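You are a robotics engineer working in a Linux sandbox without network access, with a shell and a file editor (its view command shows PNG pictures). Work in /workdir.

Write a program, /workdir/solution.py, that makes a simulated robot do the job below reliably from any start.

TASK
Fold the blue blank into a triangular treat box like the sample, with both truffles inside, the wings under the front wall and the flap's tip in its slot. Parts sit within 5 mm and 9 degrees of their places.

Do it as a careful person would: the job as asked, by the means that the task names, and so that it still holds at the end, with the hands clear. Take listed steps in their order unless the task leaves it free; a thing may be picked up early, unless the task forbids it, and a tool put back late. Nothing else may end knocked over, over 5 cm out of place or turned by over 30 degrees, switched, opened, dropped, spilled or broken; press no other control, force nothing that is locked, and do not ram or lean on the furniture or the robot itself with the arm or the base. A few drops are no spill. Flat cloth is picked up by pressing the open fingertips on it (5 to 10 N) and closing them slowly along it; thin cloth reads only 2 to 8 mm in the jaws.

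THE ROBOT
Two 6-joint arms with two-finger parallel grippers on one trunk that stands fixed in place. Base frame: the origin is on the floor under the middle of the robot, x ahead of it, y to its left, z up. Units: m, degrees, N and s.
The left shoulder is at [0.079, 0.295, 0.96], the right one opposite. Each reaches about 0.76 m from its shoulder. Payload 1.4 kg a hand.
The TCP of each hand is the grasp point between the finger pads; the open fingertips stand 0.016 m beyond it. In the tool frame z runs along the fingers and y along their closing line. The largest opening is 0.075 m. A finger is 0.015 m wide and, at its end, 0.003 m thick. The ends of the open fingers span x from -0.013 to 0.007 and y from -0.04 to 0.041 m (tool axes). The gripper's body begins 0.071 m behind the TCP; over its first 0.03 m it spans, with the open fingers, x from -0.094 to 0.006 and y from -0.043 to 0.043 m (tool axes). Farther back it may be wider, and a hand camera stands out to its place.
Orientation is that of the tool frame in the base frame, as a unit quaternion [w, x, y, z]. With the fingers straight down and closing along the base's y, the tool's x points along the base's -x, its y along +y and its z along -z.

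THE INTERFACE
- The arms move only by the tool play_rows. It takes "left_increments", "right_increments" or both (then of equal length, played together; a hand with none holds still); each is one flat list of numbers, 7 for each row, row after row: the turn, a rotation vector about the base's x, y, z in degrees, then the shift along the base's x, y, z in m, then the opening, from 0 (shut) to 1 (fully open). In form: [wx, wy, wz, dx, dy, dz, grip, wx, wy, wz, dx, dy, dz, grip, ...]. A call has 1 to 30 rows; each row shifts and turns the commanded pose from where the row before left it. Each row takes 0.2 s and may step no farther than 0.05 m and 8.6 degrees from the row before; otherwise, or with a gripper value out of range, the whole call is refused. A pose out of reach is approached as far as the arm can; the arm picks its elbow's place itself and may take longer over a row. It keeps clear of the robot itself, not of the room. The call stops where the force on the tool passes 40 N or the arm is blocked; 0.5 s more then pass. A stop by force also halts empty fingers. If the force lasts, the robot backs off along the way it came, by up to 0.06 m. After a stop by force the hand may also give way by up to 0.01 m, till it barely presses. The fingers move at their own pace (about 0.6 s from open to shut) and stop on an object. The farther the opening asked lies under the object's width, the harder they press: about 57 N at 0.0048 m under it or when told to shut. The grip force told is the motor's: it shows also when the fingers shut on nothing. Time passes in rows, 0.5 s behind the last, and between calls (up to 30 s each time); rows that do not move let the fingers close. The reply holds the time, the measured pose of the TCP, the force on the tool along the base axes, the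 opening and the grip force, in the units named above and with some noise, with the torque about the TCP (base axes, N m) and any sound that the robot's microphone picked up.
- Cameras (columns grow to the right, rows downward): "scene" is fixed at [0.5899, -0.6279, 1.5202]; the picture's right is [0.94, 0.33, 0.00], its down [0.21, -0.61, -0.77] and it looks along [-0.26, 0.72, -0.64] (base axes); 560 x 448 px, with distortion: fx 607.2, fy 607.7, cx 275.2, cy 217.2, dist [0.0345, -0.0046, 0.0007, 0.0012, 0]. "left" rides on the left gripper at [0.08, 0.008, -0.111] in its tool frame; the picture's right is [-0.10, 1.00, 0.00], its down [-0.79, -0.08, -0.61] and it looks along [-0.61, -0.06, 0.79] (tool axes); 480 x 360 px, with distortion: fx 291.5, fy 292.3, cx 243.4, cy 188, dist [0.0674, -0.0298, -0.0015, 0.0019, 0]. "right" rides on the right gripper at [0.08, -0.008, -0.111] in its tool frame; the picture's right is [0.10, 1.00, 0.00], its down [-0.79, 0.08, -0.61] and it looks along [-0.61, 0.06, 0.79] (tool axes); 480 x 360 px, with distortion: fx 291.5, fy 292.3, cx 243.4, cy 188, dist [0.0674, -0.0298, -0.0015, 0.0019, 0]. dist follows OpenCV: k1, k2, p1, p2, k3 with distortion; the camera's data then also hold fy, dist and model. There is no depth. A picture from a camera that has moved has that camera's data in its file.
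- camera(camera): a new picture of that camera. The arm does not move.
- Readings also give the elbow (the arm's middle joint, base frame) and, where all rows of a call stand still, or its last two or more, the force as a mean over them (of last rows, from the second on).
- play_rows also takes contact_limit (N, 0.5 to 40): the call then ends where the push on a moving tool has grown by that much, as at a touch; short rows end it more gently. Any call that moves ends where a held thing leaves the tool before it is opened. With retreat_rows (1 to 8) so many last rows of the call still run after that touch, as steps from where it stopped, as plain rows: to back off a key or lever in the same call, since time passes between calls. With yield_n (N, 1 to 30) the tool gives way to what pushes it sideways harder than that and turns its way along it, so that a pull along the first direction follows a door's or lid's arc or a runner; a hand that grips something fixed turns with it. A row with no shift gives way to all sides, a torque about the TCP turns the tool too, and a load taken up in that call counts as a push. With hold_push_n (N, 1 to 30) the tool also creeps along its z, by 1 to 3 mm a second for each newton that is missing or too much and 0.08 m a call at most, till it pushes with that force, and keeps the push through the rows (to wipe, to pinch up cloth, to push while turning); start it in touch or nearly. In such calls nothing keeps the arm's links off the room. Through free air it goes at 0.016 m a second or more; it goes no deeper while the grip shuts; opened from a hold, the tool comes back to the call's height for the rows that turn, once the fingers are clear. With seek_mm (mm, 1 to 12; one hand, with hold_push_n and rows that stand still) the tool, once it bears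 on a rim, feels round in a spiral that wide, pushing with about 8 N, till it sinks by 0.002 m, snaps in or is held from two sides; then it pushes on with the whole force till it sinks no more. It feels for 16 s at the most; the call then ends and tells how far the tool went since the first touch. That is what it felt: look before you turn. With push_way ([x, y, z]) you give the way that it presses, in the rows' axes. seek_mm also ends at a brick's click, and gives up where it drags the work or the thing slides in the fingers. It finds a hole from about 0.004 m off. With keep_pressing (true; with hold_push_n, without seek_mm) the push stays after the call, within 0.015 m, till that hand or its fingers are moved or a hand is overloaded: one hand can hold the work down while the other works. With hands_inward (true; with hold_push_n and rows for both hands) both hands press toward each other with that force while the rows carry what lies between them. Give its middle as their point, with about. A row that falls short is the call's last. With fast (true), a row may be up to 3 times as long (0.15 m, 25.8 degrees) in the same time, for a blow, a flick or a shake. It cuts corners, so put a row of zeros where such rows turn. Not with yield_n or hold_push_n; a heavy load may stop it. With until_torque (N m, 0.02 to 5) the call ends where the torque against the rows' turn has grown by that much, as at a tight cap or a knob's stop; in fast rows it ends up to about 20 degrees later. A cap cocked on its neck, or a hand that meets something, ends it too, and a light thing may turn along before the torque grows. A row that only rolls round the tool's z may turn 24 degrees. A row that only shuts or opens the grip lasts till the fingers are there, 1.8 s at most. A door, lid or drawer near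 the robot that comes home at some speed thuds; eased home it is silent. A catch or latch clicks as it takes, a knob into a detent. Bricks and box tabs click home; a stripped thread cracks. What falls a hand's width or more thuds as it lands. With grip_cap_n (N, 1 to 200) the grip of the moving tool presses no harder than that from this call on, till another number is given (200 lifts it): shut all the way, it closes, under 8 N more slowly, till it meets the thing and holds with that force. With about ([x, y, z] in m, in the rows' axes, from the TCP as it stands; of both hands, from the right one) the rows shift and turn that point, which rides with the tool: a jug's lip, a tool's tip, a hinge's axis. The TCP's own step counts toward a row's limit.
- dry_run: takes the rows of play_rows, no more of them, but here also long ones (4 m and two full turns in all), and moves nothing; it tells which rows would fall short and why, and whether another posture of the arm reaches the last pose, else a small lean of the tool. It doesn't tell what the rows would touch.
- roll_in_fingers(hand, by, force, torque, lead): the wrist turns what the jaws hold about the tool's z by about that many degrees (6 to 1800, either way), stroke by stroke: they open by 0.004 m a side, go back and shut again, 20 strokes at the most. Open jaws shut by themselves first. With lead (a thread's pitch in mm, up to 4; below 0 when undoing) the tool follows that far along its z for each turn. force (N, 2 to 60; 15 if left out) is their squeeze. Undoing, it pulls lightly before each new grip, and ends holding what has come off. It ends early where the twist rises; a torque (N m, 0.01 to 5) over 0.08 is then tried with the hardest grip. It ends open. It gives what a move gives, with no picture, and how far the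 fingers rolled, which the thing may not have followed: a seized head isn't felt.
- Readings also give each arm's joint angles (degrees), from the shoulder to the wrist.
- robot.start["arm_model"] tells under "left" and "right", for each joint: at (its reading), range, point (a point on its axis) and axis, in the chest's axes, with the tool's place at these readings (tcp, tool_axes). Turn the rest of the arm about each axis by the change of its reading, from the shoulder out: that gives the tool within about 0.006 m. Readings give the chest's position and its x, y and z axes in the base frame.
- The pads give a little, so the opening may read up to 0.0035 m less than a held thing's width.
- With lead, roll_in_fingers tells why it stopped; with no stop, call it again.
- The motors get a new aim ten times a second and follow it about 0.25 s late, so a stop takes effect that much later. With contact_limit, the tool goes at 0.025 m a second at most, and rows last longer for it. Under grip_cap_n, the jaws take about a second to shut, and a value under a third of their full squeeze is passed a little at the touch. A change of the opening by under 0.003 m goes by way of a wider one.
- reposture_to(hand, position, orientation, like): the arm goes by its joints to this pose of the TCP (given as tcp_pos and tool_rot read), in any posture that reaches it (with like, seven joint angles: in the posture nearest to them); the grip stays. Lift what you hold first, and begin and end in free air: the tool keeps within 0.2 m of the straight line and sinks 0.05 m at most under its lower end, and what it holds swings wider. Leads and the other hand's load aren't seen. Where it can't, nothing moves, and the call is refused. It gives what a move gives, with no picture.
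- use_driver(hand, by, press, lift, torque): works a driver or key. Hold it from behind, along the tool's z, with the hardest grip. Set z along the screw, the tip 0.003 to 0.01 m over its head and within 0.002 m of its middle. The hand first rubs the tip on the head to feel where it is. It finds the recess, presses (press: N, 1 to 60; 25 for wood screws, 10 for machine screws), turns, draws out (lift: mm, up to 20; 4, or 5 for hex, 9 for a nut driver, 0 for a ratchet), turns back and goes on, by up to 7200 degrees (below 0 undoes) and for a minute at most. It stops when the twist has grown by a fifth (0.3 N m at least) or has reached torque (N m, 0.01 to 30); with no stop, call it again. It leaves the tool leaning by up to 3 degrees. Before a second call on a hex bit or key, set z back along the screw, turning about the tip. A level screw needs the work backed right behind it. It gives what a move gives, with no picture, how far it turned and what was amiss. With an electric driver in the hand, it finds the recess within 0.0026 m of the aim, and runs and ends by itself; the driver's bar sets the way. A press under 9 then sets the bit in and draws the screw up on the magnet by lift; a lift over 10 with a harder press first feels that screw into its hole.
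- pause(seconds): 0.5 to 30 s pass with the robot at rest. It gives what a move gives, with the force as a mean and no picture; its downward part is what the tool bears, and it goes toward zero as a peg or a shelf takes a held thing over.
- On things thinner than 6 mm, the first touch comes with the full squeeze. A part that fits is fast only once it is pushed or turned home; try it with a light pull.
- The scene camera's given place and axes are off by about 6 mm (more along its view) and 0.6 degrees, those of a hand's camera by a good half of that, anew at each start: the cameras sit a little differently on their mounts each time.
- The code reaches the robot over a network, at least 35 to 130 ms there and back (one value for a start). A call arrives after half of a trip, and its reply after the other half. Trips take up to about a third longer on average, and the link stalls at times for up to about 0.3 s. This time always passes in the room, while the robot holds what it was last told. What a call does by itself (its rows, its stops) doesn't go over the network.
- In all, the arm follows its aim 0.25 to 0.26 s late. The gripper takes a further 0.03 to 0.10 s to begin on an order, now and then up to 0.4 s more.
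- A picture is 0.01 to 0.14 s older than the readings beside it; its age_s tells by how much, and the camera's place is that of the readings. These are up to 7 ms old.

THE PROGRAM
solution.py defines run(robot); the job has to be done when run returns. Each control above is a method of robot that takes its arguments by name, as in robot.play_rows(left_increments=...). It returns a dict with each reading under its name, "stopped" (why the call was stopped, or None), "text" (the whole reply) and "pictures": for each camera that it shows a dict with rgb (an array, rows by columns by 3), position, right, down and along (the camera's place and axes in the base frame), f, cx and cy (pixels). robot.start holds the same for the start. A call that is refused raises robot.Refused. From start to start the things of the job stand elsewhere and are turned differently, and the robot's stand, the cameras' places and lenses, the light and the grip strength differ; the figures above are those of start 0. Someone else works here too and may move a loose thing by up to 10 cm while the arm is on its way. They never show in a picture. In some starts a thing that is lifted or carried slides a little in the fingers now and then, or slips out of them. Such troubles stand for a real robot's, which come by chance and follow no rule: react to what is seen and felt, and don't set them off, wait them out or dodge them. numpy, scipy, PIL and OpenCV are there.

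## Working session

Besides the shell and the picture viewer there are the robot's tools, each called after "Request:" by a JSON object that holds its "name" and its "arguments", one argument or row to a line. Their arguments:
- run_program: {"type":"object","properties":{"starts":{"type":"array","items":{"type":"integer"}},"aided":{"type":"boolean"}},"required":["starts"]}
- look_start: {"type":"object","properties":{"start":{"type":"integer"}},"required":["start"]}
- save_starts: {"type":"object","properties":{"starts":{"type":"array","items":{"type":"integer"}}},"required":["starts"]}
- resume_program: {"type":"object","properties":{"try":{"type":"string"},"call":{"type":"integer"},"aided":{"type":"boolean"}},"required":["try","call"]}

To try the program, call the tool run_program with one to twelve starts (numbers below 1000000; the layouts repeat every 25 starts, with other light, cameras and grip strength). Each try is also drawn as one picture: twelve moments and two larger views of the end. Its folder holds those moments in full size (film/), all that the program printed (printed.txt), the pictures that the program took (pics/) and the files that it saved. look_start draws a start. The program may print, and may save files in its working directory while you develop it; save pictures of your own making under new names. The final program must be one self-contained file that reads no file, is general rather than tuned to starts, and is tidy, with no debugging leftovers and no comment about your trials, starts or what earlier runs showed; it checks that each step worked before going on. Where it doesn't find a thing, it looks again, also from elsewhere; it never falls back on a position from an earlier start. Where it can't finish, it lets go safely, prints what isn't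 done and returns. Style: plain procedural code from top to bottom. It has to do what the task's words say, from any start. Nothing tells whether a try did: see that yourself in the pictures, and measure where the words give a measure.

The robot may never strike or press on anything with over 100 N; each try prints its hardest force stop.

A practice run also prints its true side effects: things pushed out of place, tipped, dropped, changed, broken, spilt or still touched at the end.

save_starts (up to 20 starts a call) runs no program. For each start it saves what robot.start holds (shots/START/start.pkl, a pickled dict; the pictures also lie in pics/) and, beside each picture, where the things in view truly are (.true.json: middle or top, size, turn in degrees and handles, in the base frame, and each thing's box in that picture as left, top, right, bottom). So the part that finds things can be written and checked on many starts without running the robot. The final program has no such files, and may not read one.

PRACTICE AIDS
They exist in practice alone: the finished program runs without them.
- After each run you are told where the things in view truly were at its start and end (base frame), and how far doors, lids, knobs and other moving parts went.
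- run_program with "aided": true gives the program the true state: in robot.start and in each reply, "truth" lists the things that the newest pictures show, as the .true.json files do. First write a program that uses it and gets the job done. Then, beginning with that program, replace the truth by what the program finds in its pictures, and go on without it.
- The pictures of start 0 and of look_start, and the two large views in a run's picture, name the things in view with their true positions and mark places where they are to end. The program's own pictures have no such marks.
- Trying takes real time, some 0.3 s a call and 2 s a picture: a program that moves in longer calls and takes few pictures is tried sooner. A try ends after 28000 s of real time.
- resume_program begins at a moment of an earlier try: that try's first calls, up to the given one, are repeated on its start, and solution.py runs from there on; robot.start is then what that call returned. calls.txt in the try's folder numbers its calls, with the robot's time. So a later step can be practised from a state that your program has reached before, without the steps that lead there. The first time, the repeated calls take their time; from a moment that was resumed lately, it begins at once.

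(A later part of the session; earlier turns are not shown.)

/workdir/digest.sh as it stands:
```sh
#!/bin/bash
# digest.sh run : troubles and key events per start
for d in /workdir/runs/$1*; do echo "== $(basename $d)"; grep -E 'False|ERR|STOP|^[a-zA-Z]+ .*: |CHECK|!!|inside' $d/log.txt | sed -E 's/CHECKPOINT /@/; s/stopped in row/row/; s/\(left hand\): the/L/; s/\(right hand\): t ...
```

Request:
{"name": "run_program", "arguments": {
  "starts": [116,117,118,119,120,121,122,123,124,125],
  "aided": true
}}

```text
start 116: the program ran to its end; ended at 783 s after 486 calls; force stops 0; side effects: none; picture: runs/095_start116/film.png
truly, at the start (base frame, m): blue box blank middle [0.501, 0.081, 0.751], turned 1.0 degrees; gold truffle middle [0.47, -0.118, 0.764], turned 166.0 degrees; gold truffle middle [0.445, -0.159, 0.764], turned -98.0 degrees; finished sample box middle [0.511, 0.407, 0.782], turned -74.0 degrees; ruler middle [0.47, -0.58, 0.751], turned -10.0 degrees; blue box blank tip middle [0.498, 0.237, 0.751], turned to 0.0 degrees (shut 90.0, open 0.0); blue box blank flap middle [0.499, 0.205, 0.751], turned to 0.0 degrees (shut 120.0, open 0.0)
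truly, at the end (base frame, m): finished sample box middle [0.511, 0.407, 0.782], turned -74.0 degrees; ruler middle [0.47, -0.58, 0.751], turned -10.0 degrees; blue box blank left end middle [0.437, 0.1, 0.77], turned to 91.5 degrees (shut 90.0, open 0.0); truffle dish middle [0.449, -0.132, 0.754], turned -99.0 degrees; blue box blank back middle [0.489, 0.091, 0.782], turned to 120.6 degrees (shut 120.0, open 0.0); blue box blank flap middle [0.476, 0.067, 0.798], turned to 117.5 degrees (shut 120.0, open 0.0); blue box blank front middle [0.473, 0.06, 0.78], turned to 119.3 degrees (shut 120.0, open 0.0); blue box blank right end middle [0.525, 0.055, 0.77], turned to 92.8 degrees (shut 90.0, open 0.0); kitchen scale tare button middle [0.654, -0.615, 0.769], slid to -0.0 (shut 0.0, open 0.002)
truly, parts that move: blue box blank tip turns from 90 (shut) to 0 (open) degrees: 0 at the start, 0 to 172 on the way, 92.6 at the end; blue box blank flap turns from 120 (shut) to 0 (open) degrees: 0 at the start, -7.7 to 117.5 on the way, 117.5 at the end; strip of glue dots on the roll turns from 45 (shut) to -60 (open) degrees: -0 at the start, -0 to -0 on the way, -0 at the end; blue box blank front turns from 120 (shut) to 0 (open) degrees: 0 at the start, 0 to 120.4 on the way, 119.3 at the end; kitchen scale tare button slides from 0 (shut) to 2 (open) mm: -0 at the start, -0 to -0 on the way, -0 at the end; blue box blank left wing turns from 90 (shut) to 0 (open) degrees: 0 at the start, -4.6 to 153.4 on the way, 87.8 at the end; blue box blank left end turns from 90 (shut) to 0 (open) degrees: 0 at the start, 0 to 166.4 on the way, 91.5 at the end; blue box blank back turns from 120 (shut) to 0 (open) degrees: 0 at the start, 0 to 120.6 on the way, 120.6 at the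 end
The box is shut with both truffles inside.

start 117: the program ran to its end; ended at 826 s after 505 calls; force stops 0; side effects: none; picture: runs/095_start117/film.png
truly, at the start (base frame, m): blue box blank middle [0.421, 0.11, 0.751], turned 6.0 degrees; gold truffle middle [0.416, -0.143, 0.764], turned -86.0 degrees; gold truffle middle [0.423, -0.214, 0.764], turned -85.0 degrees; blue box blank left wing middle [0.342, 0.076, 0.751], turned to 0.0 degrees (shut 90.0, open 0.0); blue box blank left end middle [0.352, 0.104, 0.751], turned to 0.0 degrees (shut 90.0, open 0.0); blue box blank front middle [0.428, 0.042, 0.751], turned to 0.0 degrees (shut 120.0, open 0.0); blue box blank back middle [0.414, 0.181, 0.751], turned to 0.0 degrees (shut 120.0, open 0.0); blue box blank right end middle [0.49, 0.118, 0.751], turned to 0.0 degrees (shut 90.0, open 0.0); blue box blank flap middle [0.408, 0.234, 0.751], turned to 0.0 degrees (shut 120.0, open 0.0); blue box blank right wing middle [0.506, 0.093, 0.751], turned to 0.0 degrees (shut 90.0, open 0.0); ruler middle [0.42, -0.58, 0.751], turned -10.0 degrees; blue box blank tip middle [0.405, 0.265, 0.751], turned to 0.0 degrees (shut 90.0, open 0.0); truffle dish middle [0.42, -0.185, 0.754], turned -85.0 degrees; finished sample box middle [0.474, 0.365, 0.782], turned -92.0 degrees; base of the mint box middle [0.673, 0.093, 0.774], turned to -0.0 degrees (shut 0.0, open 19.0); right side of the mint box middle [0.677, 0.058, 0.766], turned to 0.0 degrees (shut 0.0, open 19.0)
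truly, at the end (base frame, m): blue box blank middle [0.435, 0.117, 0.751], turned -27.0 degrees; finished sample box middle [0.474, 0.365, 0.782], turned -92.0 degrees; ruler middle [0.42, -0.58, 0.751], turned -10.0 degrees; truffle dish middle [0.42, -0.185, 0.754], turned -85.0 degrees; blue box blank left end middle [0.391, 0.139, 0.77], turned to 93.1 degrees (shut 90.0, open 0.0); blue box blank back middle [0.442, 0.132, 0.782], turned to 120.5 degrees (shut 120.0, open 0.0); long blue card offcut middle [0.611, 0.371, 0.75], its own corners [[0.585, 0.423, 0.75], [0.61, 0.332, 0.75], [0.636, 0.356, 0.75], [0.636, 0.356, 0.75]], 100% lying open; blue box blank flap middle [0.43, 0.108, 0.798], turned to 120.8 degrees (shut 120.0, open 0.0); blue box blank front middle [0.427, 0.101, 0.78], turned to 120.4 degrees (shut 120.0, open 0.0); blue box blank right end middle [0.479, 0.095, 0.77], turned to 93.2 degrees (shut 90.0, open 0.0); kitchen scale tare button middle [0.604, -0.615, 0.769], slid to -0.0 (shut 0.0, open 0.002); floral paper triangle middle [0.708, 0.341, 0.75], its own corners [[0.671, 0.355, 0.75], [0.709, 0.301, 0.75], [0.709, 0.301, 0.75], [0.745, 0.367, 0.75]], 100% lying open; kitchen scale middle [0.69, -0.56, 0.759], turned -90.0 degrees; roll of mini glue dots middle [0.729, -0.3, 0.762], turned -90.0 degrees
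truly, parts that move: blue box blank left wing turns from 90 (shut) to 0 (open) degrees: 0 at the start, -7.5 to 150.1 on the way, 88.2 at the end; blue box blank left end turns from 90 (shut) to 0 (open) degrees: 0 at the start, 0 to 167.1 on the way, 93.1 at the end; blue box blank front turns from 120 (shut) to 0 (open) degrees: 0 at the start, 0 to 120.7 on the way, 120.4 at the end; blue box blank back turns from 120 (shut) to 0 (open) degrees: 0 at the start, 0 to 120.6 on the way, 120.5 at the end; blue box blank right end turns from 90 (shut) to 0 (open) degrees: 0 at the start, 0 to 166.5 on the way, 93.2 at the end; blue box blank flap turns from 120 (shut) to 0 (open) degrees: 0 at the start, -5.9 to 121 on the way, 120.8 at the end; blue box blank right wing turns from 90 (shut) to 0 (open) degrees: 0 at the start, -4.6 to 155.2 on the way, 88.2 at the end; blue box blank tip turns from 90 (shut) to 0 (open) degrees: 0 at the start, 0 to 172 on the way, 97.3 at the end
The box is shut with both truffles inside.

start 118: the program ran to its end; ended at 845 s after 529 calls; force stops 0; side effects: none; picture: runs/095_start118/film.png
truly, at the start (base frame, m): blue box blank middle [0.523, 0.042, 0.751], turned 5.0 degrees; gold truffle middle [0.515, -0.201, 0.764], turned -98.0 degrees; gold truffle middle [0.496, -0.293, 0.764], turned 64.0 degrees; finished sample box middle [0.553, 0.325, 0.782], turned -58.0 degrees; ruler middle [0.47, -0.63, 0.751], turned -10.0 degrees; blue box blank tip middle [0.509, 0.196, 0.751], turned to 0.0 degrees (shut 90.0, open 0.0); blue box blank flap middle [0.512, 0.165, 0.751], turned to 0.0 degrees (shut 120.0, open 0.0); blue box blank back middle [0.517, 0.113, 0.751], turned to 0.0 degrees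 (shut 120.0, open 0.0); long blue card offcut middle [0.661, 0.321, 0.75], its own corners [[0.635, 0.373, 0.75], [0.66, 0.282, 0.75], [0.686, 0.306, 0.75], [0.686, 0.306, 0.75]], 100% lying open; truffle dish middle [0.506, -0.25, 0.754], turned -109.0 degrees
truly, at the end (base frame, m): blue box blank middle [0.487, 0.033, 0.751], turned -29.0 degrees; finished sample box middle [0.553, 0.325, 0.782], turned -58.0 degrees; truffle dish middle [0.506, -0.25, 0.754], turned -109.0 degrees; ruler middle [0.47, -0.63, 0.751], turned -10.0 degrees; long blue card offcut middle [0.661, 0.321, 0.75], its own corners [[0.635, 0.373, 0.75], [0.66, 0.282, 0.75], [0.686, 0.306, 0.75], [0.686, 0.306, 0.75]], 100% lying open; blue box blank left end middle [0.444, 0.058, 0.77], turned to 92.1 degrees (shut 90.0, open 0.0); blue box blank back middle [0.496, 0.048, 0.782], turned to 120.4 degrees (shut 120.0, open 0.0); blue box blank flap middle [0.483, 0.025, 0.798], turned to 120.8 degrees (shut 120.0, open 0.0); blue box blank front middle [0.479, 0.018, 0.78], turned to 120.4 degrees (shut 120.0, open 0.0); kitchen scale tare button middle [0.654, -0.665, 0.769], slid to -0.0 (shut 0.0, open 0.002)
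truly, parts that move: blue box blank tip turns from 90 (shut) to 0 (open) degrees: 0 at the start, 0 to 172 on the way, 97.5 at the end; blue box blank flap turns from 120 (shut) to 0 (open) degrees: 0 at the start, -8.3 to 120.8 on the way, 120.8 at the end; blue box blank back turns from 120 (shut) to 0 (open) degrees: 0 at the start, 0 to 120.6 on the way, 120.4 at the end; blue box blank front turns from 120 (shut) to 0 (open) degrees: 0 at the start, 0 to 120.4 on the way, 120.4 at the end; strip of glue dots on the roll turns from 45 (shut) to -60 (open) degrees: -0 at the start, -0 to -0 on the way, -0 at the end; blue box blank left wing turns from 90 (shut) to 0 (open) degrees: 0 at the start, -8 to 154.6 on the way, 88.7 at the end; blue box blank left end turns from 90 (shut) to 0 (open) degrees: 0 at the start, 0 to 167.3 on the way, 92.1 at the end; blue box blank right wing turns from 90 (shut) to 0 (open) degrees: 0 at the start, -8.5 to 154.5 on the way, 88.4 at the end
The box is shut with both truffles inside.

start 119: the program ran to its end; ended at 892 s after 545 calls; force stops 0; side effects: none; picture: runs/095_start119/film.png
truly, at the start (base frame, m): blue box blank middle [0.496, 0.051, 0.751], turned -17.0 degrees; gold truffle middle [0.51, -0.156, 0.764], turned -83.0 degrees; gold truffle middle [0.505, -0.204, 0.764], turned -127.0 degrees; finished sample box middle [0.491, 0.404, 0.782], turned -68.0 degrees; ruler middle [0.47, -0.58, 0.751], turned -10.0 degrees; blue box blank tip middle [0.542, 0.2, 0.751], turned to 0.0 degrees (shut 90.0, open 0.0); blue box blank flap middle [0.532, 0.17, 0.751], turned to 0.0 degrees (shut 120.0, open 0.0); long blue card offcut middle [0.661, 0.371, 0.75], its own corners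 [[0.635, 0.423, 0.75], [0.66, 0.332, 0.75], [0.686, 0.356, 0.75], [0.686, 0.356, 0.75]], 100% lying open; blue box blank left end middle [0.43, 0.072, 0.751], turned to 0.0 degrees (shut 90.0, open 0.0); blue box blank back middle [0.517, 0.119, 0.751], turned to 0.0 degrees (shut 120.0, open 0.0)
truly, at the end (base frame, m): blue box blank middle [0.475, 0.055, 0.751], turned -23.0 degrees; finished sample box middle [0.491, 0.404, 0.782], turned -68.0 degrees; ruler middle [0.47, -0.58, 0.751], turned -10.0 degrees; truffle dish middle [0.513, -0.184, 0.754], turned -83.0 degrees; blue box blank left end middle [0.429, 0.074, 0.77], turned to 91.2 degrees (shut 90.0, open 0.0); blue box blank back middle [0.481, 0.07, 0.782], turned to 120.4 degrees (shut 120.0, open 0.0); kitchen scale tare button middle [0.654, -0.615, 0.769], slid to -0.0 (shut 0.0, open 0.002); blue box blank flap middle [0.471, 0.046, 0.798], turned to 120.8 degrees (shut 120.0, open 0.0); blue box blank front middle [0.468, 0.038, 0.78], turned to 120.4 degrees (shut 120.0, open 0.0); strip of glue dots on the roll middle [0.752, -0.34, 0.763], turned to -0.0 degrees (shut 45.0, open -60.0)
truly, parts that move: blue box blank tip turns from 90 (shut) to 0 (open) degrees: 0 at the start, 0 to 172 on the way, 98.4 at the end; blue box blank flap turns from 120 (shut) to 0 (open) degrees: 0 at the start, -5.2 to 120.8 on the way, 120.8 at the end; blue box blank left end turns from 90 (shut) to 0 (open) degrees: 0 at the start, 0 to 166.5 on the way, 91.2 at the end; blue box blank back turns from 120 (shut) to 0 (open) degrees: 0 at the start, 0 to 120.6 on the way, 120.4 at the end; strip of glue dots on the roll turns from 45 (shut) to -60 (open) degrees: -0 at the start, -0 to -0 on the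 way, -0 at the end; blue box blank front turns from 120 (shut) to 0 (open) degrees: 0 at the start, 0 to 120.4 on the way, 120.4 at the end; blue box blank right wing turns from 90 (shut) to 0 (open) degrees: 0 at the start, -4.2 to 154.2 on the way, 88.6 at the end; blue box blank right end turns from 90 (shut) to 0 (open) degrees: 0 at the start, 0 to 166.4 on the way, 92.3 at the end
The box is shut with both truffles inside.

start 120: the program ran to its end; ended at 957 s after 607 calls; force stops 0; side effects: none; picture: runs/095_start120/film.png
truly, at the start (base frame, m): blue box blank middle [0.555, 0.146, 0.751], turned 6.0 degrees; gold truffle middle [0.469, -0.09, 0.764], turned -86.0 degrees; gold truffle middle [0.473, -0.148, 0.764], turned -86.0 degrees; truffle dish middle [0.471, -0.119, 0.754], turned -86.0 degrees; finished sample box middle [0.584, 0.413, 0.782], turned -90.0 degrees; blue box blank left wing middle [0.475, 0.112, 0.751], turned to 0.0 degrees (shut 90.0, open 0.0); blue box blank tip middle [0.54, 0.301, 0.751], turned to 0.0 degrees (shut 90.0, open 0.0); blue box blank front middle [0.562, 0.077, 0.751], turned to 0.0 degrees (shut 120.0, open 0.0); blue box blank flap middle [0.543, 0.27, 0.751], turned to 0.0 degrees (shut 120.0, open 0.0); blue box blank left end middle [0.486, 0.139, 0.751], turned to 0.0 degrees (shut 90.0, open 0.0); ruler middle [0.47, -0.53, 0.751], turned -10.0 degrees; blue box blank back middle [0.548, 0.217, 0.751], turned to 0.0 degrees (shut 120.0, open 0.0)
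truly, at the end (base frame, m): blue box blank middle [0.505, 0.156, 0.751], turned -21.0 degrees; ruler middle [0.47, -0.53, 0.751], turned -10.0 degrees; finished sample box middle [0.584, 0.413, 0.782], turned -90.0 degrees; blue box blank left end middle [0.459, 0.174, 0.77], turned to 94.1 degrees (shut 90.0, open 0.0); blue box blank back middle [0.51, 0.172, 0.782], turned to 120.6 degrees (shut 120.0, open 0.0); blue box blank flap middle [0.501, 0.146, 0.798], turned to 117.7 degrees (shut 120.0, open 0.0); blue box blank front middle [0.498, 0.139, 0.78], turned to 119.9 degrees (shut 120.0, open 0.0); truffle dish middle [0.471, -0.119, 0.754], turned -86.0 degrees; long blue card offcut middle [0.661, 0.421, 0.75], its own corners [[0.635, 0.473, 0.75], [0.66, 0.382, 0.75], [0.686, 0.406, 0.75], [0.686, 0.406, 0.75]], 100% lying open; kitchen scale tare button middle [0.654, -0.565, 0.769], slid to -0.0 (shut 0.0, open 0.002)
truly, parts that move: blue box blank left wing turns from 90 (shut) to 0 (open) degrees: 0 at the start, -5 to 156.2 on the way, 86.8 at the end; blue box blank tip turns from 90 (shut) to 0 (open) degrees: 0 at the start, 0 to 172 on the way, 98 at the end; blue box blank front turns from 120 (shut) to 0 (open) degrees: 0 at the start, 0 to 120.4 on the way, 119.9 at the end; blue box blank flap turns from 120 (shut) to 0 (open) degrees: 0 at the start, 0 to 117.7 on the way, 117.7 at the end; blue box blank left end turns from 90 (shut) to 0 (open) degrees: 0 at the start, 0 to 166.5 on the way, 94.1 at the end; blue box blank back turns from 120 (shut) to 0 (open) degrees: 0 at the start, 0 to 120.6 on the way, 120.6 at the end; strip of glue dots on the roll turns from 45 (shut) to -60 (open) degrees: -0 at the start, -0 to -0 on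 the way, -0 at the end; kitchen scale tare button slides from 0 (shut) to 2 (open) mm: -0 at the start, -0 to -0 on the way, -0 at the end
The box is shut with both truffles inside.

start 121: the program ran to its end; ended at 912 s after 554 calls; force stops 0; side effects: none; picture: runs/095_start121/film.png
truly, at the start (base frame, m): blue box blank middle [0.474, 0.194, 0.751], turned 12.0 degrees; gold truffle middle [0.445, -0.05, 0.764], turned -36.0 degrees; gold truffle middle [0.449, -0.126, 0.764], turned -93.0 degrees; ruler middle [0.42, -0.48, 0.751], turned -10.0 degrees; blue box blank tip middle [0.442, 0.346, 0.751], turned to 0.0 degrees (shut 90.0, open 0.0); blue box blank flap middle [0.448, 0.316, 0.751], turned to 0.0 degrees (shut 120.0, open 0.0); finished sample box middle [0.529, 0.477, 0.782], turned -110.0 degrees; kitchen scale tare button middle [0.604, -0.515, 0.769], slid to -0.0 (shut 0.0, open 0.002); blue box blank back middle [0.459, 0.264, 0.751], turned to 0.0 degrees (shut 120.0, open 0.0); truffle dish middle [0.451, -0.097, 0.754], turned -93.0 degrees; blue box blank left end middle [0.406, 0.18, 0.751], turned to 0.0 degrees (shut 90.0, open 0.0)
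truly, at the end (base frame, m): blue box blank middle [0.453, 0.165, 0.751], turned -19.0 degrees; ruler middle [0.42, -0.48, 0.751], turned -10.0 degrees; blue box blank left end middle [0.407, 0.181, 0.77], turned to 93.5 degrees (shut 90.0, open 0.0); blue box blank back middle [0.458, 0.181, 0.782], turned to 120.5 degrees (shut 120.0, open 0.0); blue box blank flap middle [0.45, 0.156, 0.798], turned to 120.7 degrees (shut 120.0, open 0.0); blue box blank front middle [0.447, 0.148, 0.78], turned to 120.3 degrees (shut 120.0, open 0.0); kitchen scale tare button middle [0.604, -0.515, 0.769], slid to -0.0 (shut 0.0, open 0.002); truffle dish middle [0.45, -0.097, 0.754], turned -93.0 degrees; kitchen scale middle [0.69, -0.46, 0.759], turned -90.0 degrees; back base flap of the blue box middle [0.699, 0.294, 0.754], turned to -0.1 degrees (shut 90.0, open 0.0); taped front base flap of the blue box middle [0.699, 0.261, 0.77], turned to 0.1 degrees (shut 90.0, open 0.0); base of the mint box middle [0.673, 0.193, 0.774], turned to -0.0 degrees (shut 0.0, open 19.0); left base tab of the blue box middle [0.725, 0.3, 0.767], turned to 90.2 degrees (shut 90.0, open 0.0); strip of glue dots on the roll middle [0.702, -0.24, 0.763], turned to -0.0 degrees (shut 45.0, open -60.0); right base tab of the blue box middle [0.725, 0.254, 0.774], turned to 90.0 degrees (shut 90.0, open 0.0); left side of the blue box middle [0.748, 0.312, 0.774], turned to 1.6 degrees (shut -95.0, open 0.0)
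truly, parts that move: blue box blank tip turns from 90 (shut) to 0 (open) degrees: 0 at the start, 0 to 172 on the way, 97 at the end; blue box blank flap turns from 120 (shut) to 0 (open) degrees: 0 at the start, -10.9 to 120.7 on the way, 120.7 at the end; kitchen scale tare button slides from 0 (shut) to 2 (open) mm: -0 at the start, -0 to -0 on the way, -0 at the end; blue box blank back turns from 120 (shut) to 0 (open) degrees: 0 at the start, 0 to 120.6 on the way, 120.5 at the end; blue box blank left end turns from 90 (shut) to 0 (open) degrees: 0 at the start, 0 to 166.9 on the way, 93.5 at the end; strip of glue dots on the roll turns from 45 (shut) to -60 (open) degrees: -0 at the start, -0 to -0 on the way, -0 at the end; blue box blank right end turns from 90 (shut) to 0 (open) degrees: 0 at the start, 0 to 166.6 on the way, 91.9 at the end; blue box blank left wing turns from 90 (shut) to 0 (open) degrees: 0 at the start, -6.4 to 155.4 on the way, 87.7 at the end
The box is shut with both truffles inside.

start 122: the program ran to its end; ended at 974 s after 624 calls; force stops 0; side effects: none; picture: runs/095_start122/film.png
truly, at the start (base frame, m): blue box blank middle [0.48, 0.201, 0.751], turned -25.0 degrees; gold truffle middle [0.503, -0.043, 0.764], turned -109.0 degrees; gold truffle middle [0.506, -0.092, 0.764], turned 47.0 degrees; blue box blank left wing middle [0.394, 0.211, 0.751], turned to 0.0 degrees (shut 90.0, open 0.0); blue box blank left end middle [0.417, 0.23, 0.751], turned to 0.0 degrees (shut 90.0, open 0.0); blue box blank front middle [0.452, 0.138, 0.751], turned to 0.0 degrees (shut 120.0, open 0.0); blue box blank back middle [0.51, 0.266, 0.751], turned to 0.0 degrees (shut 120.0, open 0.0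); ruler middle [0.47, -0.48, 0.751], turned -10.0 degrees; blue box blank right end middle [0.543, 0.173, 0.751], turned to 0.0 degrees (shut 90.0, open 0.0); blue box blank right wing middle [0.544, 0.143, 0.751], turned to 0.0 degrees (shut 90.0, open 0.0); blue box blank flap middle [0.532, 0.314, 0.751], turned to 0.0 degrees (shut 120.0, open 0.0); blue box blank tip middle [0.545, 0.343, 0.751], turned to 0.0 degrees (shut 90.0, open 0.0); truffle dish middle [0.493, -0.07, 0.754], turned -109.0 degrees; finished sample box middle [0.501, 0.5, 0.782], turned -94.0 degrees; base of the mint box middle [0.723, 0.193, 0.774], turned to -0.0 degrees (shut 0.0, open 19.0); kitchen scale tare button middle [0.654, -0.515, 0.769], slid to -0.0 (shut 0.0, open 0.002)
truly, at the end (base frame, m): blue box blank middle [0.461, 0.191, 0.751], turned -27.0 degrees; ruler middle [0.47, -0.48, 0.751], turned -10.0 degrees; finished sample box middle [0.501, 0.5, 0.782], turned -94.0 degrees; blue box blank left end middle [0.418, 0.214, 0.77], turned to 92.9 degrees (shut 90.0, open 0.0); blue box blank back middle [0.469, 0.206, 0.782], turned to 120.4 degrees (shut 120.0, open 0.0); blue box blank flap middle [0.457, 0.182, 0.798], turned to 120.8 degrees (shut 120.0, open 0.0); blue box blank front middle [0.453, 0.175, 0.78], turned to 120.4 degrees (shut 120.0, open 0.0); blue box blank right end middle [0.505, 0.169, 0.77], turned to 94.4 degrees (shut 90.0, open 0.0); kitchen scale tare button middle [0.654, -0.515, 0.769], slid to -0.0 (shut 0.0, open 0.002); truffle dish middle [0.493, -0.07, 0.754], turned -109.0 degrees
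truly, parts that move: blue box blank left wing turns from 90 (shut) to 0 (open) degrees: 0 at the start, -7.5 to 154.3 on the way, 88.4 at the end; blue box blank left end turns from 90 (shut) to 0 (open) degrees: 0 at the start, 0 to 167.1 on the way, 92.9 at the end; blue box blank front turns from 120 (shut) to 0 (open) degrees: 0 at the start, 0 to 120.5 on the way, 120.4 at the end; blue box blank back turns from 120 (shut) to 0 (open) degrees: 0 at the start, 0 to 120.7 on the way, 120.4 at the end; blue box blank right end turns from 90 (shut) to 0 (open) degrees: 0 at the start, -0.1 to 166.9 on the way, 94.4 at the end; blue box blank right wing turns from 90 (shut) to 0 (open) degrees: 0 at the start, -5.9 to 154.8 on the way, 87.5 at the end; blue box blank flap turns from 120 (shut) to 0 (open) degrees: 0 at the start, -7.8 to 120.9 on the way, 120.8 at the end; blue box blank tip turns from 90 (shut) to 0 (open) degrees: 0 at the start, -0.5 to 172 on the way, 96.8 at the end
The box is shut with both truffles inside.

start 123: the program ran to its end; ended at 951 s after 596 calls; force stops 0; side effects: none; picture: runs/095_start123/film.png
truly, at the start (base frame, m): blue box blank middle [0.483, 0.168, 0.751], turned 17.0 degrees; gold truffle middle [0.516, -0.05, 0.764], turned -89.0 degrees; gold truffle middle [0.498, -0.12, 0.764], turned 5.0 degrees; finished sample box middle [0.5, 0.495, 0.782], turned -111.0 degrees; ruler middle [0.47, -0.48, 0.751], turned -10.0 degrees; blue box blank tip middle [0.437, 0.317, 0.751], turned to 0.0 degrees (shut 90.0, open 0.0); blue box blank flap middle [0.446, 0.287, 0.751], turned to 0.0 degrees (shut 120.0, open 0.0); blue box blank back middle [0.462, 0.236, 0.751], turned to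 0.0 degrees (shut 120.0, open 0.0); long blue card offcut middle [0.661, 0.471, 0.75], its own corners [[0.635, 0.523, 0.75], [0.66, 0.432, 0.75], [0.686, 0.456, 0.75], [0.686, 0.456, 0.75]], 100% lying open; kitchen scale tare button middle [0.654, -0.515, 0.769], slid to -0.0 (shut 0.0, open 0.002)
truly, at the end (base frame, m): blue box blank middle [0.459, 0.168, 0.751], turned -27.0 degrees; ruler middle [0.47, -0.48, 0.751], turned -10.0 degrees; finished sample box middle [0.5, 0.495, 0.782], turned -111.0 degrees; blue box blank left end middle [0.416, 0.19, 0.77], turned to 94.1 degrees (shut 90.0, open 0.0); blue box blank back middle [0.467, 0.182, 0.782], turned to 120.5 degrees (shut 120.0, open 0.0); blue box blank flap middle [0.455, 0.159, 0.798], turned to 120.8 degrees (shut 120.0, open 0.0); blue box blank front middle [0.451, 0.152, 0.78], turned to 120.4 degrees (shut 120.0, open 0.0); blue box blank right end middle [0.503, 0.145, 0.77], turned to 92.1 degrees (shut 90.0, open 0.0); kitchen scale tare button middle [0.654, -0.515, 0.769], slid to -0.0 (shut 0.0, open 0.002); truffle dish middle [0.517, -0.078, 0.754], turned -90.0 degrees
truly, parts that move: blue box blank tip turns from 90 (shut) to 0 (open) degrees: 0 at the start, 0 to 172 on the way, 95.4 at the end; blue box blank flap turns from 120 (shut) to 0 (open) degrees: 0 at the start, -3.8 to 120.8 on the way, 120.8 at the end; blue box blank back turns from 120 (shut) to 0 (open) degrees: 0 at the start, 0 to 120.6 on the way, 120.5 at the end; kitchen scale tare button slides from 0 (shut) to 2 (open) mm: -0 at the start, -0 to -0 on the way, -0 at the end; strip of glue dots on the roll turns from 45 (shut) to -60 (open) degrees: -0 at the start, -0 to -0 on the way, -0 at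 the end; blue box blank right end turns from 90 (shut) to 0 (open) degrees: 0 at the start, 0 to 166 on the way, 92.1 at the end; blue box blank left end turns from 90 (shut) to 0 (open) degrees: 0 at the start, 0 to 166.4 on the way, 94.1 at the end; blue box blank right wing turns from 90 (shut) to 0 (open) degrees: 0 at the start, -2.8 to 156 on the way, 88.7 at the end
The box is shut with both truffles inside.

start 124: the program ran to its end; ended at 853 s after 528 calls; force stops 1, the hardest at 40 N; side effects: none; picture: runs/095_start124/film.png
truly, at the start (base frame, m): blue box blank middle [0.493, 0.107, 0.751], turned 4.0 degrees; gold truffle middle [0.501, -0.094, 0.764], turned -108.0 degrees; gold truffle middle [0.482, -0.149, 0.764], turned -108.0 degrees; blue box blank left end middle [0.424, 0.102, 0.751], turned to 0.0 degrees (shut 90.0, open 0.0); blue box blank left wing middle [0.413, 0.075, 0.751], turned to 0.0 degrees (shut 90.0, open 0.0); blue box blank back middle [0.488, 0.178, 0.751], turned to 0.0 degrees (shut 120.0, open 0.0); blue box blank flap middle [0.484, 0.231, 0.751], turned to 0.0 degrees (shut 120.0, open 0.0); blue box blank tip middle [0.481, 0.262, 0.751], turned to 0.0 degrees (shut 90.0, open 0.0); blue box blank front middle [0.498, 0.038, 0.751], turned to 0.0 degrees (shut 120.0, open 0.0); blue box blank right end middle [0.562, 0.113, 0.751], turned to 0.0 degrees (shut 90.0, open 0.0); ruler middle [0.47, -0.53, 0.751], turned -10.0 degrees; blue box blank right wing middle [0.577, 0.087, 0.751], turned to 0.0 degrees (shut 90.0, open 0.0); truffle dish middle [0.491, -0.122, 0.754], turned -108.0 degrees; finished sample box middle [0.508, 0.442, 0.782], turned -101.0 degrees
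truly, at the end (base frame, m): blue box blank middle [0.486, 0.107, 0.751], turned -26.0 degrees; finished sample box middle [0.508, 0.442, 0.782], turned -101.0 degrees; ruler middle [0.47, -0.53, 0.751], turned -10.0 degrees; blue box blank left end middle [0.443, 0.129, 0.77], turned to 94.1 degrees (shut 90.0, open 0.0); blue box blank back middle [0.494, 0.122, 0.782], turned to 120.6 degrees (shut 120.0, open 0.0); blue box blank flap middle [0.481, 0.097, 0.798], turned to 117.4 degrees (shut 120.0, open 0.0); blue box blank front middle [0.478, 0.091, 0.78], turned to 119.3 degrees (shut 120.0, open 0.0); blue box blank right end middle [0.53, 0.086, 0.77], turned to 93.3 degrees (shut 90.0, open 0.0); truffle dish middle [0.491, -0.122, 0.754], turned -108.0 degrees; kitchen scale tare button middle [0.654, -0.565, 0.769], slid to -0.0 (shut 0.0, open 0.002)
truly, parts that move: blue box blank left end turns from 90 (shut) to 0 (open) degrees: 0 at the start, 0 to 166.9 on the way, 94.1 at the end; blue box blank left wing turns from 90 (shut) to 0 (open) degrees: 0 at the start, -6.7 to 158.4 on the way, 86.5 at the end; blue box blank back turns from 120 (shut) to 0 (open) degrees: 0 at the start, 0 to 120.7 on the way, 120.6 at the end; blue box blank flap turns from 120 (shut) to 0 (open) degrees: 0 at the start, -4.1 to 117.4 on the way, 117.4 at the end; blue box blank tip turns from 90 (shut) to 0 (open) degrees: 0 at the start, 0 to 172 on the way, 97.1 at the end; blue box blank front turns from 120 (shut) to 0 (open) degrees: 0 at the start, 0 to 120.4 on the way, 119.3 at the end; blue box blank right end turns from 90 (shut) to 0 (open) degrees: 0 at the start, 0 to 166.6 on the way, 93.3 at the end; blue box blank right wing turns from 90 (shut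) to 0 (open) degrees: 0 at the start, -5.2 to 151.9 on the way, 86.9 at the end
The box is shut with both truffles inside.

start 125: the program ran to its end; ended at 810 s after 515 calls; force stops 1, the hardest at 40 N; side effects: none; picture: runs/095_start125/film.png
truly, at the start (base frame, m): blue box blank middle [0.469, 0.188, 0.751], turned 14.0 degrees; gold truffle middle [0.432, 0.002, 0.764], turned -72.0 degrees; gold truffle middle [0.45, -0.053, 0.764], turned -72.0 degrees; blue box blank left end middle [0.402, 0.172, 0.751], turned to 0.0 degrees (shut 90.0, open 0.0); blue box blank left wing middle [0.396, 0.143, 0.751], turned to 0.0 degrees (shut 90.0, open 0.0); blue box blank back middle [0.451, 0.257, 0.751], turned to 0.0 degrees (shut 120.0, open 0.0); ruler middle [0.42, -0.43, 0.751], turned -10.0 degrees; blue box blank flap middle [0.438, 0.309, 0.751], turned to 0.0 degrees (shut 120.0, open 0.0); blue box blank tip middle [0.431, 0.339, 0.751], turned to 0.0 degrees (shut 90.0, open 0.0); blue box blank front middle [0.486, 0.121, 0.751], turned to 0.0 degrees (shut 120.0, open 0.0); blue box blank right end middle [0.536, 0.206, 0.751], turned to 0.0 degrees (shut 90.0, open 0.0); blue box blank right wing middle [0.555, 0.183, 0.751], turned to 0.0 degrees (shut 90.0, open 0.0); truffle dish middle [0.441, -0.025, 0.754], turned -72.0 degrees; kitchen scale tare button middle [0.604, -0.465, 0.769], slid to -0.0 (shut 0.0, open 0.002); base of the mint box middle [0.673, 0.243, 0.774], turned to -0.0 degrees (shut 0.0, open 19.0); right side of the mint box middle [0.677, 0.208, 0.766], turned to 0.0 degrees (shut 0.0, open 19.0)
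truly, at the end (base frame, m): blue box blank middle [0.465, 0.183, 0.751], turned -19.0 degrees; ruler middle [0.42, -0.43, 0.751], turned -10.0 degrees; finished sample box middle [0.482, 0.538, 0.782], turned -120.0 degrees; blue box blank left end middle [0.418, 0.199, 0.77], turned to 91.1 degrees (shut 90.0, open 0.0); blue box blank back middle [0.47, 0.198, 0.782], turned to 120.6 degrees (shut 120.0, open 0.0); blue box blank left wing middle [0.422, 0.179, 0.778], turned to 88.0 degrees (shut 90.0, open 0.0); blue box blank flap middle [0.461, 0.172, 0.799], turned to 117.2 degrees (shut 120.0, open 0.0); kitchen scale tare button middle [0.604, -0.465, 0.769], slid to -0.0 (shut 0.0, open 0.002); blue box blank front middle [0.459, 0.165, 0.78], turned to 119.3 degrees (shut 120.0, open 0.0); blue box blank right end middle [0.512, 0.167, 0.77], turned to 91.7 degrees (shut 90.0, open 0.0); kitchen scale middle [0.69, -0.41, 0.759], turned -90.0 degrees; blue card snippet middle [0.636, -0.216, 0.75], turned -125.0 degrees; taped front base flap of the blue box middle [0.699, 0.311, 0.77], turned to 0.1 degrees (shut 90.0, open 0.0); back base flap of the blue box middle [0.699, 0.344, 0.754], turned to -0.1 degrees (shut 90.0, open 0.0); blue card snippet middle [0.634, -0.17, 0.75], turned -70.0 degrees; right base tab of the blue box middle [0.725, 0.304, 0.774], turned to 90.0 degrees (shut 90.0, open 0.0)
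truly, parts that move: blue box blank left end turns from 90 (shut) to 0 (open) degrees: 0 at the start, 0 to 166.5 on the way, 91.1 at the end; blue box blank left wing turns from 90 (shut) to 0 (open) degrees: 0 at the start, -5.4 to 156.7 on the way, 88 at the end; blue box blank back turns from 120 (shut) to 0 (open) degrees: 0 at the start, 0 to 120.6 on the way, 120.6 at the end; blue box blank flap turns from 120 (shut) to 0 (open) degrees: 0 at the start, -4.7 to 117.2 on the way, 117.2 at the end; blue box blank tip turns from 90 (shut) to 0 (open) degrees: 0 at the start, 0 to 172 on the way, 96.5 at the end; blue box blank front turns from 120 (shut) to 0 (open) degrees: 0 at the start, 0 to 120.4 on the way, 119.3 at the end; blue box blank right end turns from 90 (shut) to 0 (open) degrees: 0 at the start, 0 to 166.5 on the way, 91.7 at the end; blue box blank right wing turns from 90 (shut) to 0 (open) degrees: 0 at the start, -4.6 to 153.3 on the way, 87.7 at the end
The box is shut with both truffles inside.
```

```bash
cd /workdir
cp -r p2 p2_bak16; ./digest.sh 095 | grep -v '^L[lr] ' | grep -v -E '^ inside|heard: click|^The box is shut'; for d in runs/095_*; do echo "$(basename $d) $(grep -c False $d/log.txt) $(grep -c 'around 1[45][0-9] [0-9]' $d/log.txt) $(grep -c holds $d/log.txt) $(grep CHECKP $d/log.txt | awk '{printf "%s ", $3}') $(grep ' inside' $d/log.txt | tail -2 | head -1 | sed 's/array//g; s/ //g')"; done
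```

```text
== 095_start116
@found 18 @ends 148 @wings 215 @raised 247 @tip 290 @front 308 @back 354 
putting the truffles in: the truffle is not where it was 
== 095_start117
@found 18 
== 095_start118
@found 18 @ends 195 @wings 260 @raised 294 @tip 363 @front 380 
== 095_start119
@found 20 @ends 219 
 STOP 529 row 4 L held thing left the tool 0.0391 0.0 
== 095_start120
@found 18 
== 095_start121
@found 18 
 STOP 69 row 4 L held thing left the tool 0.0531 0.0 
folding the ends: the fingers missed the left end @ends 229 @wings 288 
== 095_start122
@found 18 @ends 195 @wings 258 @raised 288 
bending the tip: the fingers missed the tip @tip 388 @front 405 @back 448 
 STOP 499 row 4 R held thing left the tool; the comma 0.0745 0.0 
putting the truffles in: row 4 R held thing left the tool  
 STOP 529 row 4 R held thing left the tool; the comma 0.0745 0.1 
putting the truffles in: row 4 R held thing left the tool  
== 095_start123
@found 18 
 STOP 466 row 6 R held thing left the tool; the comma 0.0749 0.0 
putting the truffles in: row 6 R held thing left the tool  
== 095_start124
@found 18 
 STOP 38 row 7 L force on the tool passed its limit a 0.049 0.1 
folding the ends: row 7 L force on the tool passed its limit at 40 N (the readings are from after the stop)  
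 STOP 74 row 7 L held thing left the tool 0.0515 0.2 
folding the ends: row 7 L held thing left the tool  @ends 168 
== 095_start125
@found 18 
 STOP 64 row 4 L force on the tool passed its limit a 0.0566 0.0 
folding the ends: row 4 L force on the tool passed its limit at 40 N (the readings are from after the stop)  @ends 212 @wings 274 @raised 307 @tip 350 @front 366 @back 396 
095_start116 0 2 0 18 148 215 247 290 308 354 434  inside[([16.,-5.5,11.5]),([-12.7,0.2,11.5])]0
095_start117 0 2 0 18 205 270 303 346 364 396 453  inside[([15.3,-5.9,11.5]),([-10.8,1.2,11.5])]0
095_start118 0 2 0 18 195 260 294 363 380 409 476  inside[([-5.,-5.1,11.5]),([16.7,-5.1,11.5])]0
095_start119 0 2 0 20 219 288 321 362 379 427 490  inside[([0.3,-8.1,11.5]),([-21.,-8.,13.3])]1
095_start120 0 2 0 18 224 293 358 441 457 489 556  inside[([19.4,2.8,11.5]),([-5.8,8.2,11.5])]0
095_start121 0 2 0 18 229 288 318 399 414 445 502  inside[([-4.9,-3.8,11.5]),([15.6,5.6,11.5])]0
095_start122 0 2 0 18 195 258 288 388 405 448 571  inside[([-6.,2.9,11.5]),([21.8,-2.3,11.5])]0
095_start123 0 2 0 18 229 297 328 390 405 451 540  inside[([21.7,-0.2,11.5]),([-6.8,9.4,11.5])]0
095_start124 1 3 0 18 168 258 292 361 379 413 474  inside[([9.4,-1.4,11.5]),([-9.5,7.4,11.5])]0
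095_start125 0 2 0 18 212 274 307 350 366 396 459  inside[([8.6,-1.1,11.5]),([-11.7,9.9,11.5])]0
```

```bash
cd /workdir; sed -n '90,235p' p2/d_fold.py; for x in 095_start124:38 095_start125:64 093_start115:111 093_start132:39; do d=${x%:*}; c=${x#*:}; echo == $x; grep -B4 -A2 "STOP $c " runs/$d/log.txt | cut -c1-150; awk -v c=$c '$1>=c-3 && $1<=c' runs/$d/forces.txt; done
```

```text
                        -lean, tilt, side) for a, x, z in stops]
    options = [(push, *slant) for push in pushes[:12] for slant in ((10, 10), (10, 25), (28, 10), (28, 25), (10, 40))]
    option = choose('left', poses, options, 'the blank')
    aim('left', lambda: poses(option)[0], 40)
    move('left', *poses(option)[1:], press=5, step=8)
    state['estimate'][PLACE] = way_to(place_of(blank()['base'] @ pushed(*option[0])))[-1]
    may_have_moved(20 + option[0][2] / 2, 8 + option[0][2] / 2)
    survey()


def lift(name):
    """First fold of a flat end: catch its point against the pinned crease and lean the hand over."""
    length, y = LENGTH[name], 5 * outward(crease(name))
    tilt = choose('left', lambda t: [astride(name, 0, y, lean, length, t) for lean in (0, 28, 56)], TILTS, 'the ' + name)
    opening = min(FULL_OPENING, length + 6)
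    inner, lean = length + 2.5 - opening, -0.5
    aim('left', lambda: astride(name, inner, y, 0, opening, tilt, 35 + height_of(name)), opening)
    move('left', astride(name, inner, y, lean, opening, tilt, 6))
    settle('left')
    for _ in range(7):
        pressed = astride(name, inner, y, lean, opening, tilt)
        move('left', pressed, press=20, still=3)
        uneven = state['left']['torque'] @ crease(name)[:3, 1] / (0.01 * opening) - 0.1
        st('down %.1f %.2f' % (lean, uneven), name=name)
        if abs(uneven) < 0.3:
            break
        lean -= np.clip(uneven * 0.75, -0.8, 0.8)
    for cap, still in ((5, 6), (9, 2)):
        try:
            grip('left', opening - 15, still, cap)
        except Slipped:
            move('left', pressed, press=20, cap=5)
        st('caught', name=name)
        if state['left']['width'] < opening - 2.5:
            break
    inner, poses = length - 0.5 - state['left']['width'], []
    for angle in np.arange(8, 57, 8):
        x, z = length * cos(angle) - min(inner, 0), length * sin(angle)
        poses.append(astride(name, inner, y, lean + np.degrees(np.arctan2(z, x)), np.hypot(x, z) - max(inner, 0), tilt))
    move('left', *poses, press=20, turn=8.4, still=0, cap=10)
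    st('leaned', cam='left', name=name)
    regardless(lambda: move('left', poses[-1], opening=min(FULL_OPENING, state['left']['width'] + 10), still=1))
    back_off('left')
    expect(name, rest_angle(angle), 10)
    may_have_moved(8, 4)


def check_pinch(name):
    """Shut jaws with card between them read a little wider, or squeeze harder, than empty ones."""
    arm = state['left']
    if arm['width'] > 3 or arm['width'] < 0.1 and arm['squeeze'] < 1.12 * arm['empty squeeze']:
        state['doubt'][name] = 20
        raise Trouble('the fingers missed the ' + name)


def slope_of(*names):
    return sum(angle_of(n) for n in names)


def at_tip(way, tilt, drop=0, spot=None):
    """The pose that pinches the tip near its crease, the fingers at this angle to the table."""
    H = crease('tip') @ turn_y(slope_of('back', 'flap')) @ shift(z=-drop)
    spot = way if spot is None else spot
    return fingers(H, 3.5 * cos(spot), 0, 3.5 * sin(spot), way - 90, tilt, outward(H))


def inspect_tip(expected):
    """Look at the tip nearly edge-on, where its angle shows best."""
    def pose(tilt):
        return at_tip(min(130, slope_of('back', 'flap') + expected + 22), tilt) @ shift(z=-35)
    tilt = choose('left', lambda t: [pose(t)], TILTS, 'the tip')
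    state['doubt'].update(flap=8, back=6)
    expect('tip', expected, 20)
    aim('left', lambda: pose(tilt), 30)
    expect('tip', expected, 25)
    if not look('left'):
        raise Trouble('the tip is not to be seen')
    expect('tip', angle_of('tip'), 0.5)


def turn_tip(deepest, last, height):
    """Pinch the tip, which stands off the table, turn it to the deepest slope at that height, and back to the last."""
    def around(tilt):
        return at_tip(first, tilt, spot=slope_of('back', 'flap', 'tip'))
    first, drop = max(42, slope_of('back', 'flap', 'tip')), crease('tip')[2, 3] - TABLE - height
    tilt = choose('left', lambda t: [around(t) @ shift(z=-20), around(t), at_tip(deepest, t, drop)], TILTS, 'the tip')
    aim('left', lambda: around(tilt) @ shift(z=-35), 30)
    move('left', around(tilt) @ shift(z=-12), opening=16, step=10)
    settle('left')
    look('left')
    move('left', around(tilt), step=5)
    settle('left')
    st('around', cam='left', name='tip')
    grip('left', 0)
    st('pinched', cam='left', name='tip')
    check_pinch('tip')
    there = [at_tip(first + (deepest - first) * t, tilt, drop * min(1, 1.5 * t)) for t in np.linspace(0.1, 1, 12)]
    back = [at_tip(deepest + (last - deepest) * t, tilt, drop * (1 - t)) for t in np.linspace(0.2, 1, 5)]
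    move('left', *there, turn=8)
    st('rolled', cam='left', name='tip')
    move('left', *back, turn=8, still=1)
    grip('left', 10, still=2)
    back_off('left')
    may_have_moved(10, 5)


def held(name, depth, y, angle, tilt, side, place=None, lag=0):
    """The pose that pinches a panel at this angle, depth from its crease; lag turns the hand on about the pinch."""
    moved = np.eye(4) if place is None else shift(place[0], place[1], TABLE) @ turn_z(place[2]) @ inv(blank()['base'])
    return fingers(moved @ crease(name), depth * cos(angle), y, depth * sin(angle), angle - 90 + lag, tilt, side)


def reach_for(name, length, y, angle, tilt, side):
    """The pose from which the fingers slide over a raised panel's edge."""
    return held(name, length, y, angle_of(name), tilt, side, lag=angle - angle_of(name)) @ shift(z=-8)


def pinch(name, length, y, tilt, side, angle, opening=24):
    """Take a raised panel by its edge, bringing it to the given angle; gives the depth of the pinch from the crease."""
    def approach():
        now = angle_of(name)
        slant, inset = angle - now, min(14, (length * sin(now) - 6) / sin(angle))
        along, aside = inset / cos(slant), inset * np.tan(np.radians(abs(slant)))
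        return held(name, length - along, y, now, tilt, side, lag=slant), aside, along
    aim('left', lambda: approach()[0] @ shift(z=-45), 30)
    pose, spread, inset = approach()
    across = np.sign(angle - angle_of(name)) * np.sign(pose[:3, 1] @ crease(name)[:3, 0])
    pose = pose @ shift(y=across * spread / 2)
    move('left', pose @ shift(z=-15), pose, opening=spread + opening, step=10)
    settle('left', 1.5)
    st('around', cam='left', name=name)
    if off_aim('left') > 6:
        raise Trouble('the fingers did not get around the ' + name)
    depth = length - inset
    steps = [held(name, depth, y, a, tilt, side, lag=angle - a) for a in np.linspace(angle_of(name), angle, 4)]
    move('left', *steps, opening=[spread + 3, max(spread / 2, 0), 0, 0], step=30, still=3)
    st('pinched', cam='left', name=name)
    check_pinch(name)
    return depth


def let_go(name, expected, spread):
    """Release a pinched panel, and see from straight behind its edge where it has sprung to."""
    grip('left', 14, still=2)
    back_off('left', 40)
    expect(name, expected, spread)
== 095_start124:38
Ll 28 True 152/152 b2.0  j [-0.7 -4.1 -1.5] [478  87  45] T 491 86 44  
Ll 30 True 107/109 b2.0  j [ 2.4 -0.9  0.6] [477  87  44] T 491 86 44  
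  down -0.5 0.28 36 w 64.8 f 0.0 F [-3.3  1.  21.7] tip [30.4  2.6 -4.6] 
  caught 37 w 53.6 f 15.0 F [-2.2 -1.7 21. ] tip [31.1  3.1 -4.5] 
   STOP 38 stopped in row 7 (left hand): the force on the tool passed its limit a 0.049 0.1
folding the ends: the arm was stopped in row 7 (left hand): the force on the tool passed its limit at 40 N (the readings are from after the stop); the
Ll 43 True 152/152 b1.8  j [-5.  -1.7 -0.6] [479  92  44] T 492 90 44 Lend=17 
35 l F [-2.2  2.6  0.3] q [36.9 42.6 93.7 19.5 87.  -9. ] p [435.2  16.5 781.4] w 0.0648 
36 l F [-3.3  1.  21.7] q [36.9 44.3 93.6 19.4 87.1 -9.2] p [431.6  18.6 769.2] w 0.0648 
37 l F [-2.2 -1.7 21. ] q [37.1 44.4 93.3 19.8 87.2 -9.4] p [431.4  17.7 769.3] w 0.0536 
38 l F [9.1 0.3 2. ] q [ 18.   69.   56.3  56.8  34.7 -21. ] p [451.7  38.8 781.9] w 0.049 stopped in row 7 (left hand): the force 
== 095_start125:64
  leaned 51 w 47.8 f 0.1 F [-5.3 -0.3 21.3] tip [11.   2.5 14.4] T 470 161 57 Lend=4 Lwing=1
Ll 55 True 151/151 b1.9  j [ 2.5  1.  -0.3] [457 156  56] T 470 161 57  
Ll 57 True 107/107 b1.7  j [-0.9 -1.4  1.6] [456 156  56] T 470 161 57  
  down -0.5 -0.09 63 w 64.0 f 0.1 F [ 0.1 -0.3 22. ] tip [27.5 -5.  -4.7] 
   STOP 64 stopped in row 4 (left hand): the force on the tool passed its limit a 0.0566 0.0
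folding the ends: the arm was stopped in row 4 (left hand): the force on the tool passed its limit at 40 N (the readings are from after the stop); the
Ll 69 True 162/162 b1.6  j [-0.3  0.6 -1.2] [456 156  56] T 471 163 57  
61 l F [-2.2  0.1  1.8] q [ 11.3  53.7  72.2  44.2  87.7 -24.2] p [521.  219.4 776.3] w 0.064 
62 l F [0.5 1.1 2. ] q [ 11.5  53.8  72.2  43.9  87.6 -24.2] p [522.  217.7 776.5] w 0.064 
63 l F [ 0.1 -0.3 22. ] q [ 11.1  55.   73.   42.5  86.7 -24.3] p [519.2 218.6 763.2] w 0.064 
64 l F [ 0.8 -1.   4.8] q [ 11.   54.4  73.1  42.6  86.6 -24.3] p [520.5 219.2 767.9] w 0.0566 stopped in row 4 (left hand): the force 
== 093_start115:111
  scooped 98 w 30.3 f 0.1 F [-1.7 -1.  10.1] tip [-39.6  -2.1   1.6] T 532 122 67 Lend=160
Ll 102 True 132/135 b1.0  j [-2.8 -1.2  0.3] [520 128  67] T 533 125 67 Lend=85 
Ll 104 True 129/133 b1.1  j [-0.8  0.5  0.3] [521 127  67] T 533 125 67  
  pinned 56 reach 161 110 w 74.8 f 0.0 F [-0.8  0.5 11.7] tip [-19.5   2.7  -1.6] 
   STOP 111 stopped in row 12 (left hand): the force on the tool passed its limit  0.0374 0.1
folding the ends: the arm was stopped in row 12 (left hand): the force on the tool passed its limit at 40 N (the readings are from after the stop); th
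Ll 116 True 126/129 b1.1  j [30.3 -3.5 -0.6] [507 101  66] T 517 100 66 Rend=80 
108 l F [-0.8 -1.2 -2.7] q [17.5 65.4 50.  54.1 91.1 -2.6] p [545.4 151.9 774.5] w 0.0751 
109 l F [-7.2  2.2  0.4] q [17.6 65.4 48.7 55.  91.2 -2.6] p [548.  151.1 780.4] w 0.0751 
110 l F [-0.8  0.5 11.7] q [17.6 66.1 50.2 53.4 91.  -2.4] p [544.8 151.6 767.5] w 0.0748 
111 l F [ 9.2 -4.5  3.2] q [ 24.4  66.   50.3  53.9 106.    2.8] p [537.5 131.6 774.4] w 0.0374 stopped in row 12 (left hand): the force
== 093_start132:39
Ll 30 True 117/117 b1.8  j [ 3.9 -1.   0.2] [496  67  44] T 486 64 44  
  down -0.5 0.62 36 w 64.5 f 0.1 F [-4.4  1.5 27. ] tip [27.6  0.6 -1.7] 
  down -1.0 0.44 37 w 64.8 f 0.0 F [-4.5  3.3 23.9] tip [29.8  0.7 -1.7] 
  down -1.3 0.02 38 w 64.8 f 0.0 F [-3.2  1.5 21.9] tip [29.4  1.6 -1.2] 
   STOP 39 stopped in row 7 (left hand): the arm was blocked (hand on something o 0.049 1.6
folding the ends: the arm was stopped in row 7 (left hand): the arm was blocked (hand on something outside); the commanded pose is now the measured on
Ll 44 True 158/160 b2.0  j [-6.5 -0.1 -0.3] [500  70  41] T 488 64 41  
36 l F [-4.4  1.5 27. ] q [37.2 45.5 92.8 20.  86.9 -6. ] p [427.   16.  762.5] w 0.0645 
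37 l F [-4.5  3.3 23.9] q [37.5 45.8 92.2 20.9 86.9 -5.9] p [425.5  14.4 762.7] w 0.0648 
38 l F [-3.2  1.5 21.9] q [37.5 45.7 92.1 20.8 87.2 -5.9] p [426.4  14.  763.1] w 0.0648 
39 l F [-1.2 -1.3  3.3] q [37.7 45.7 91.9 20.2 87.5 -5.3] p [429.1  11.2 765. ] w 0.049 stopped in row 7 (left hand): the arm wa
```

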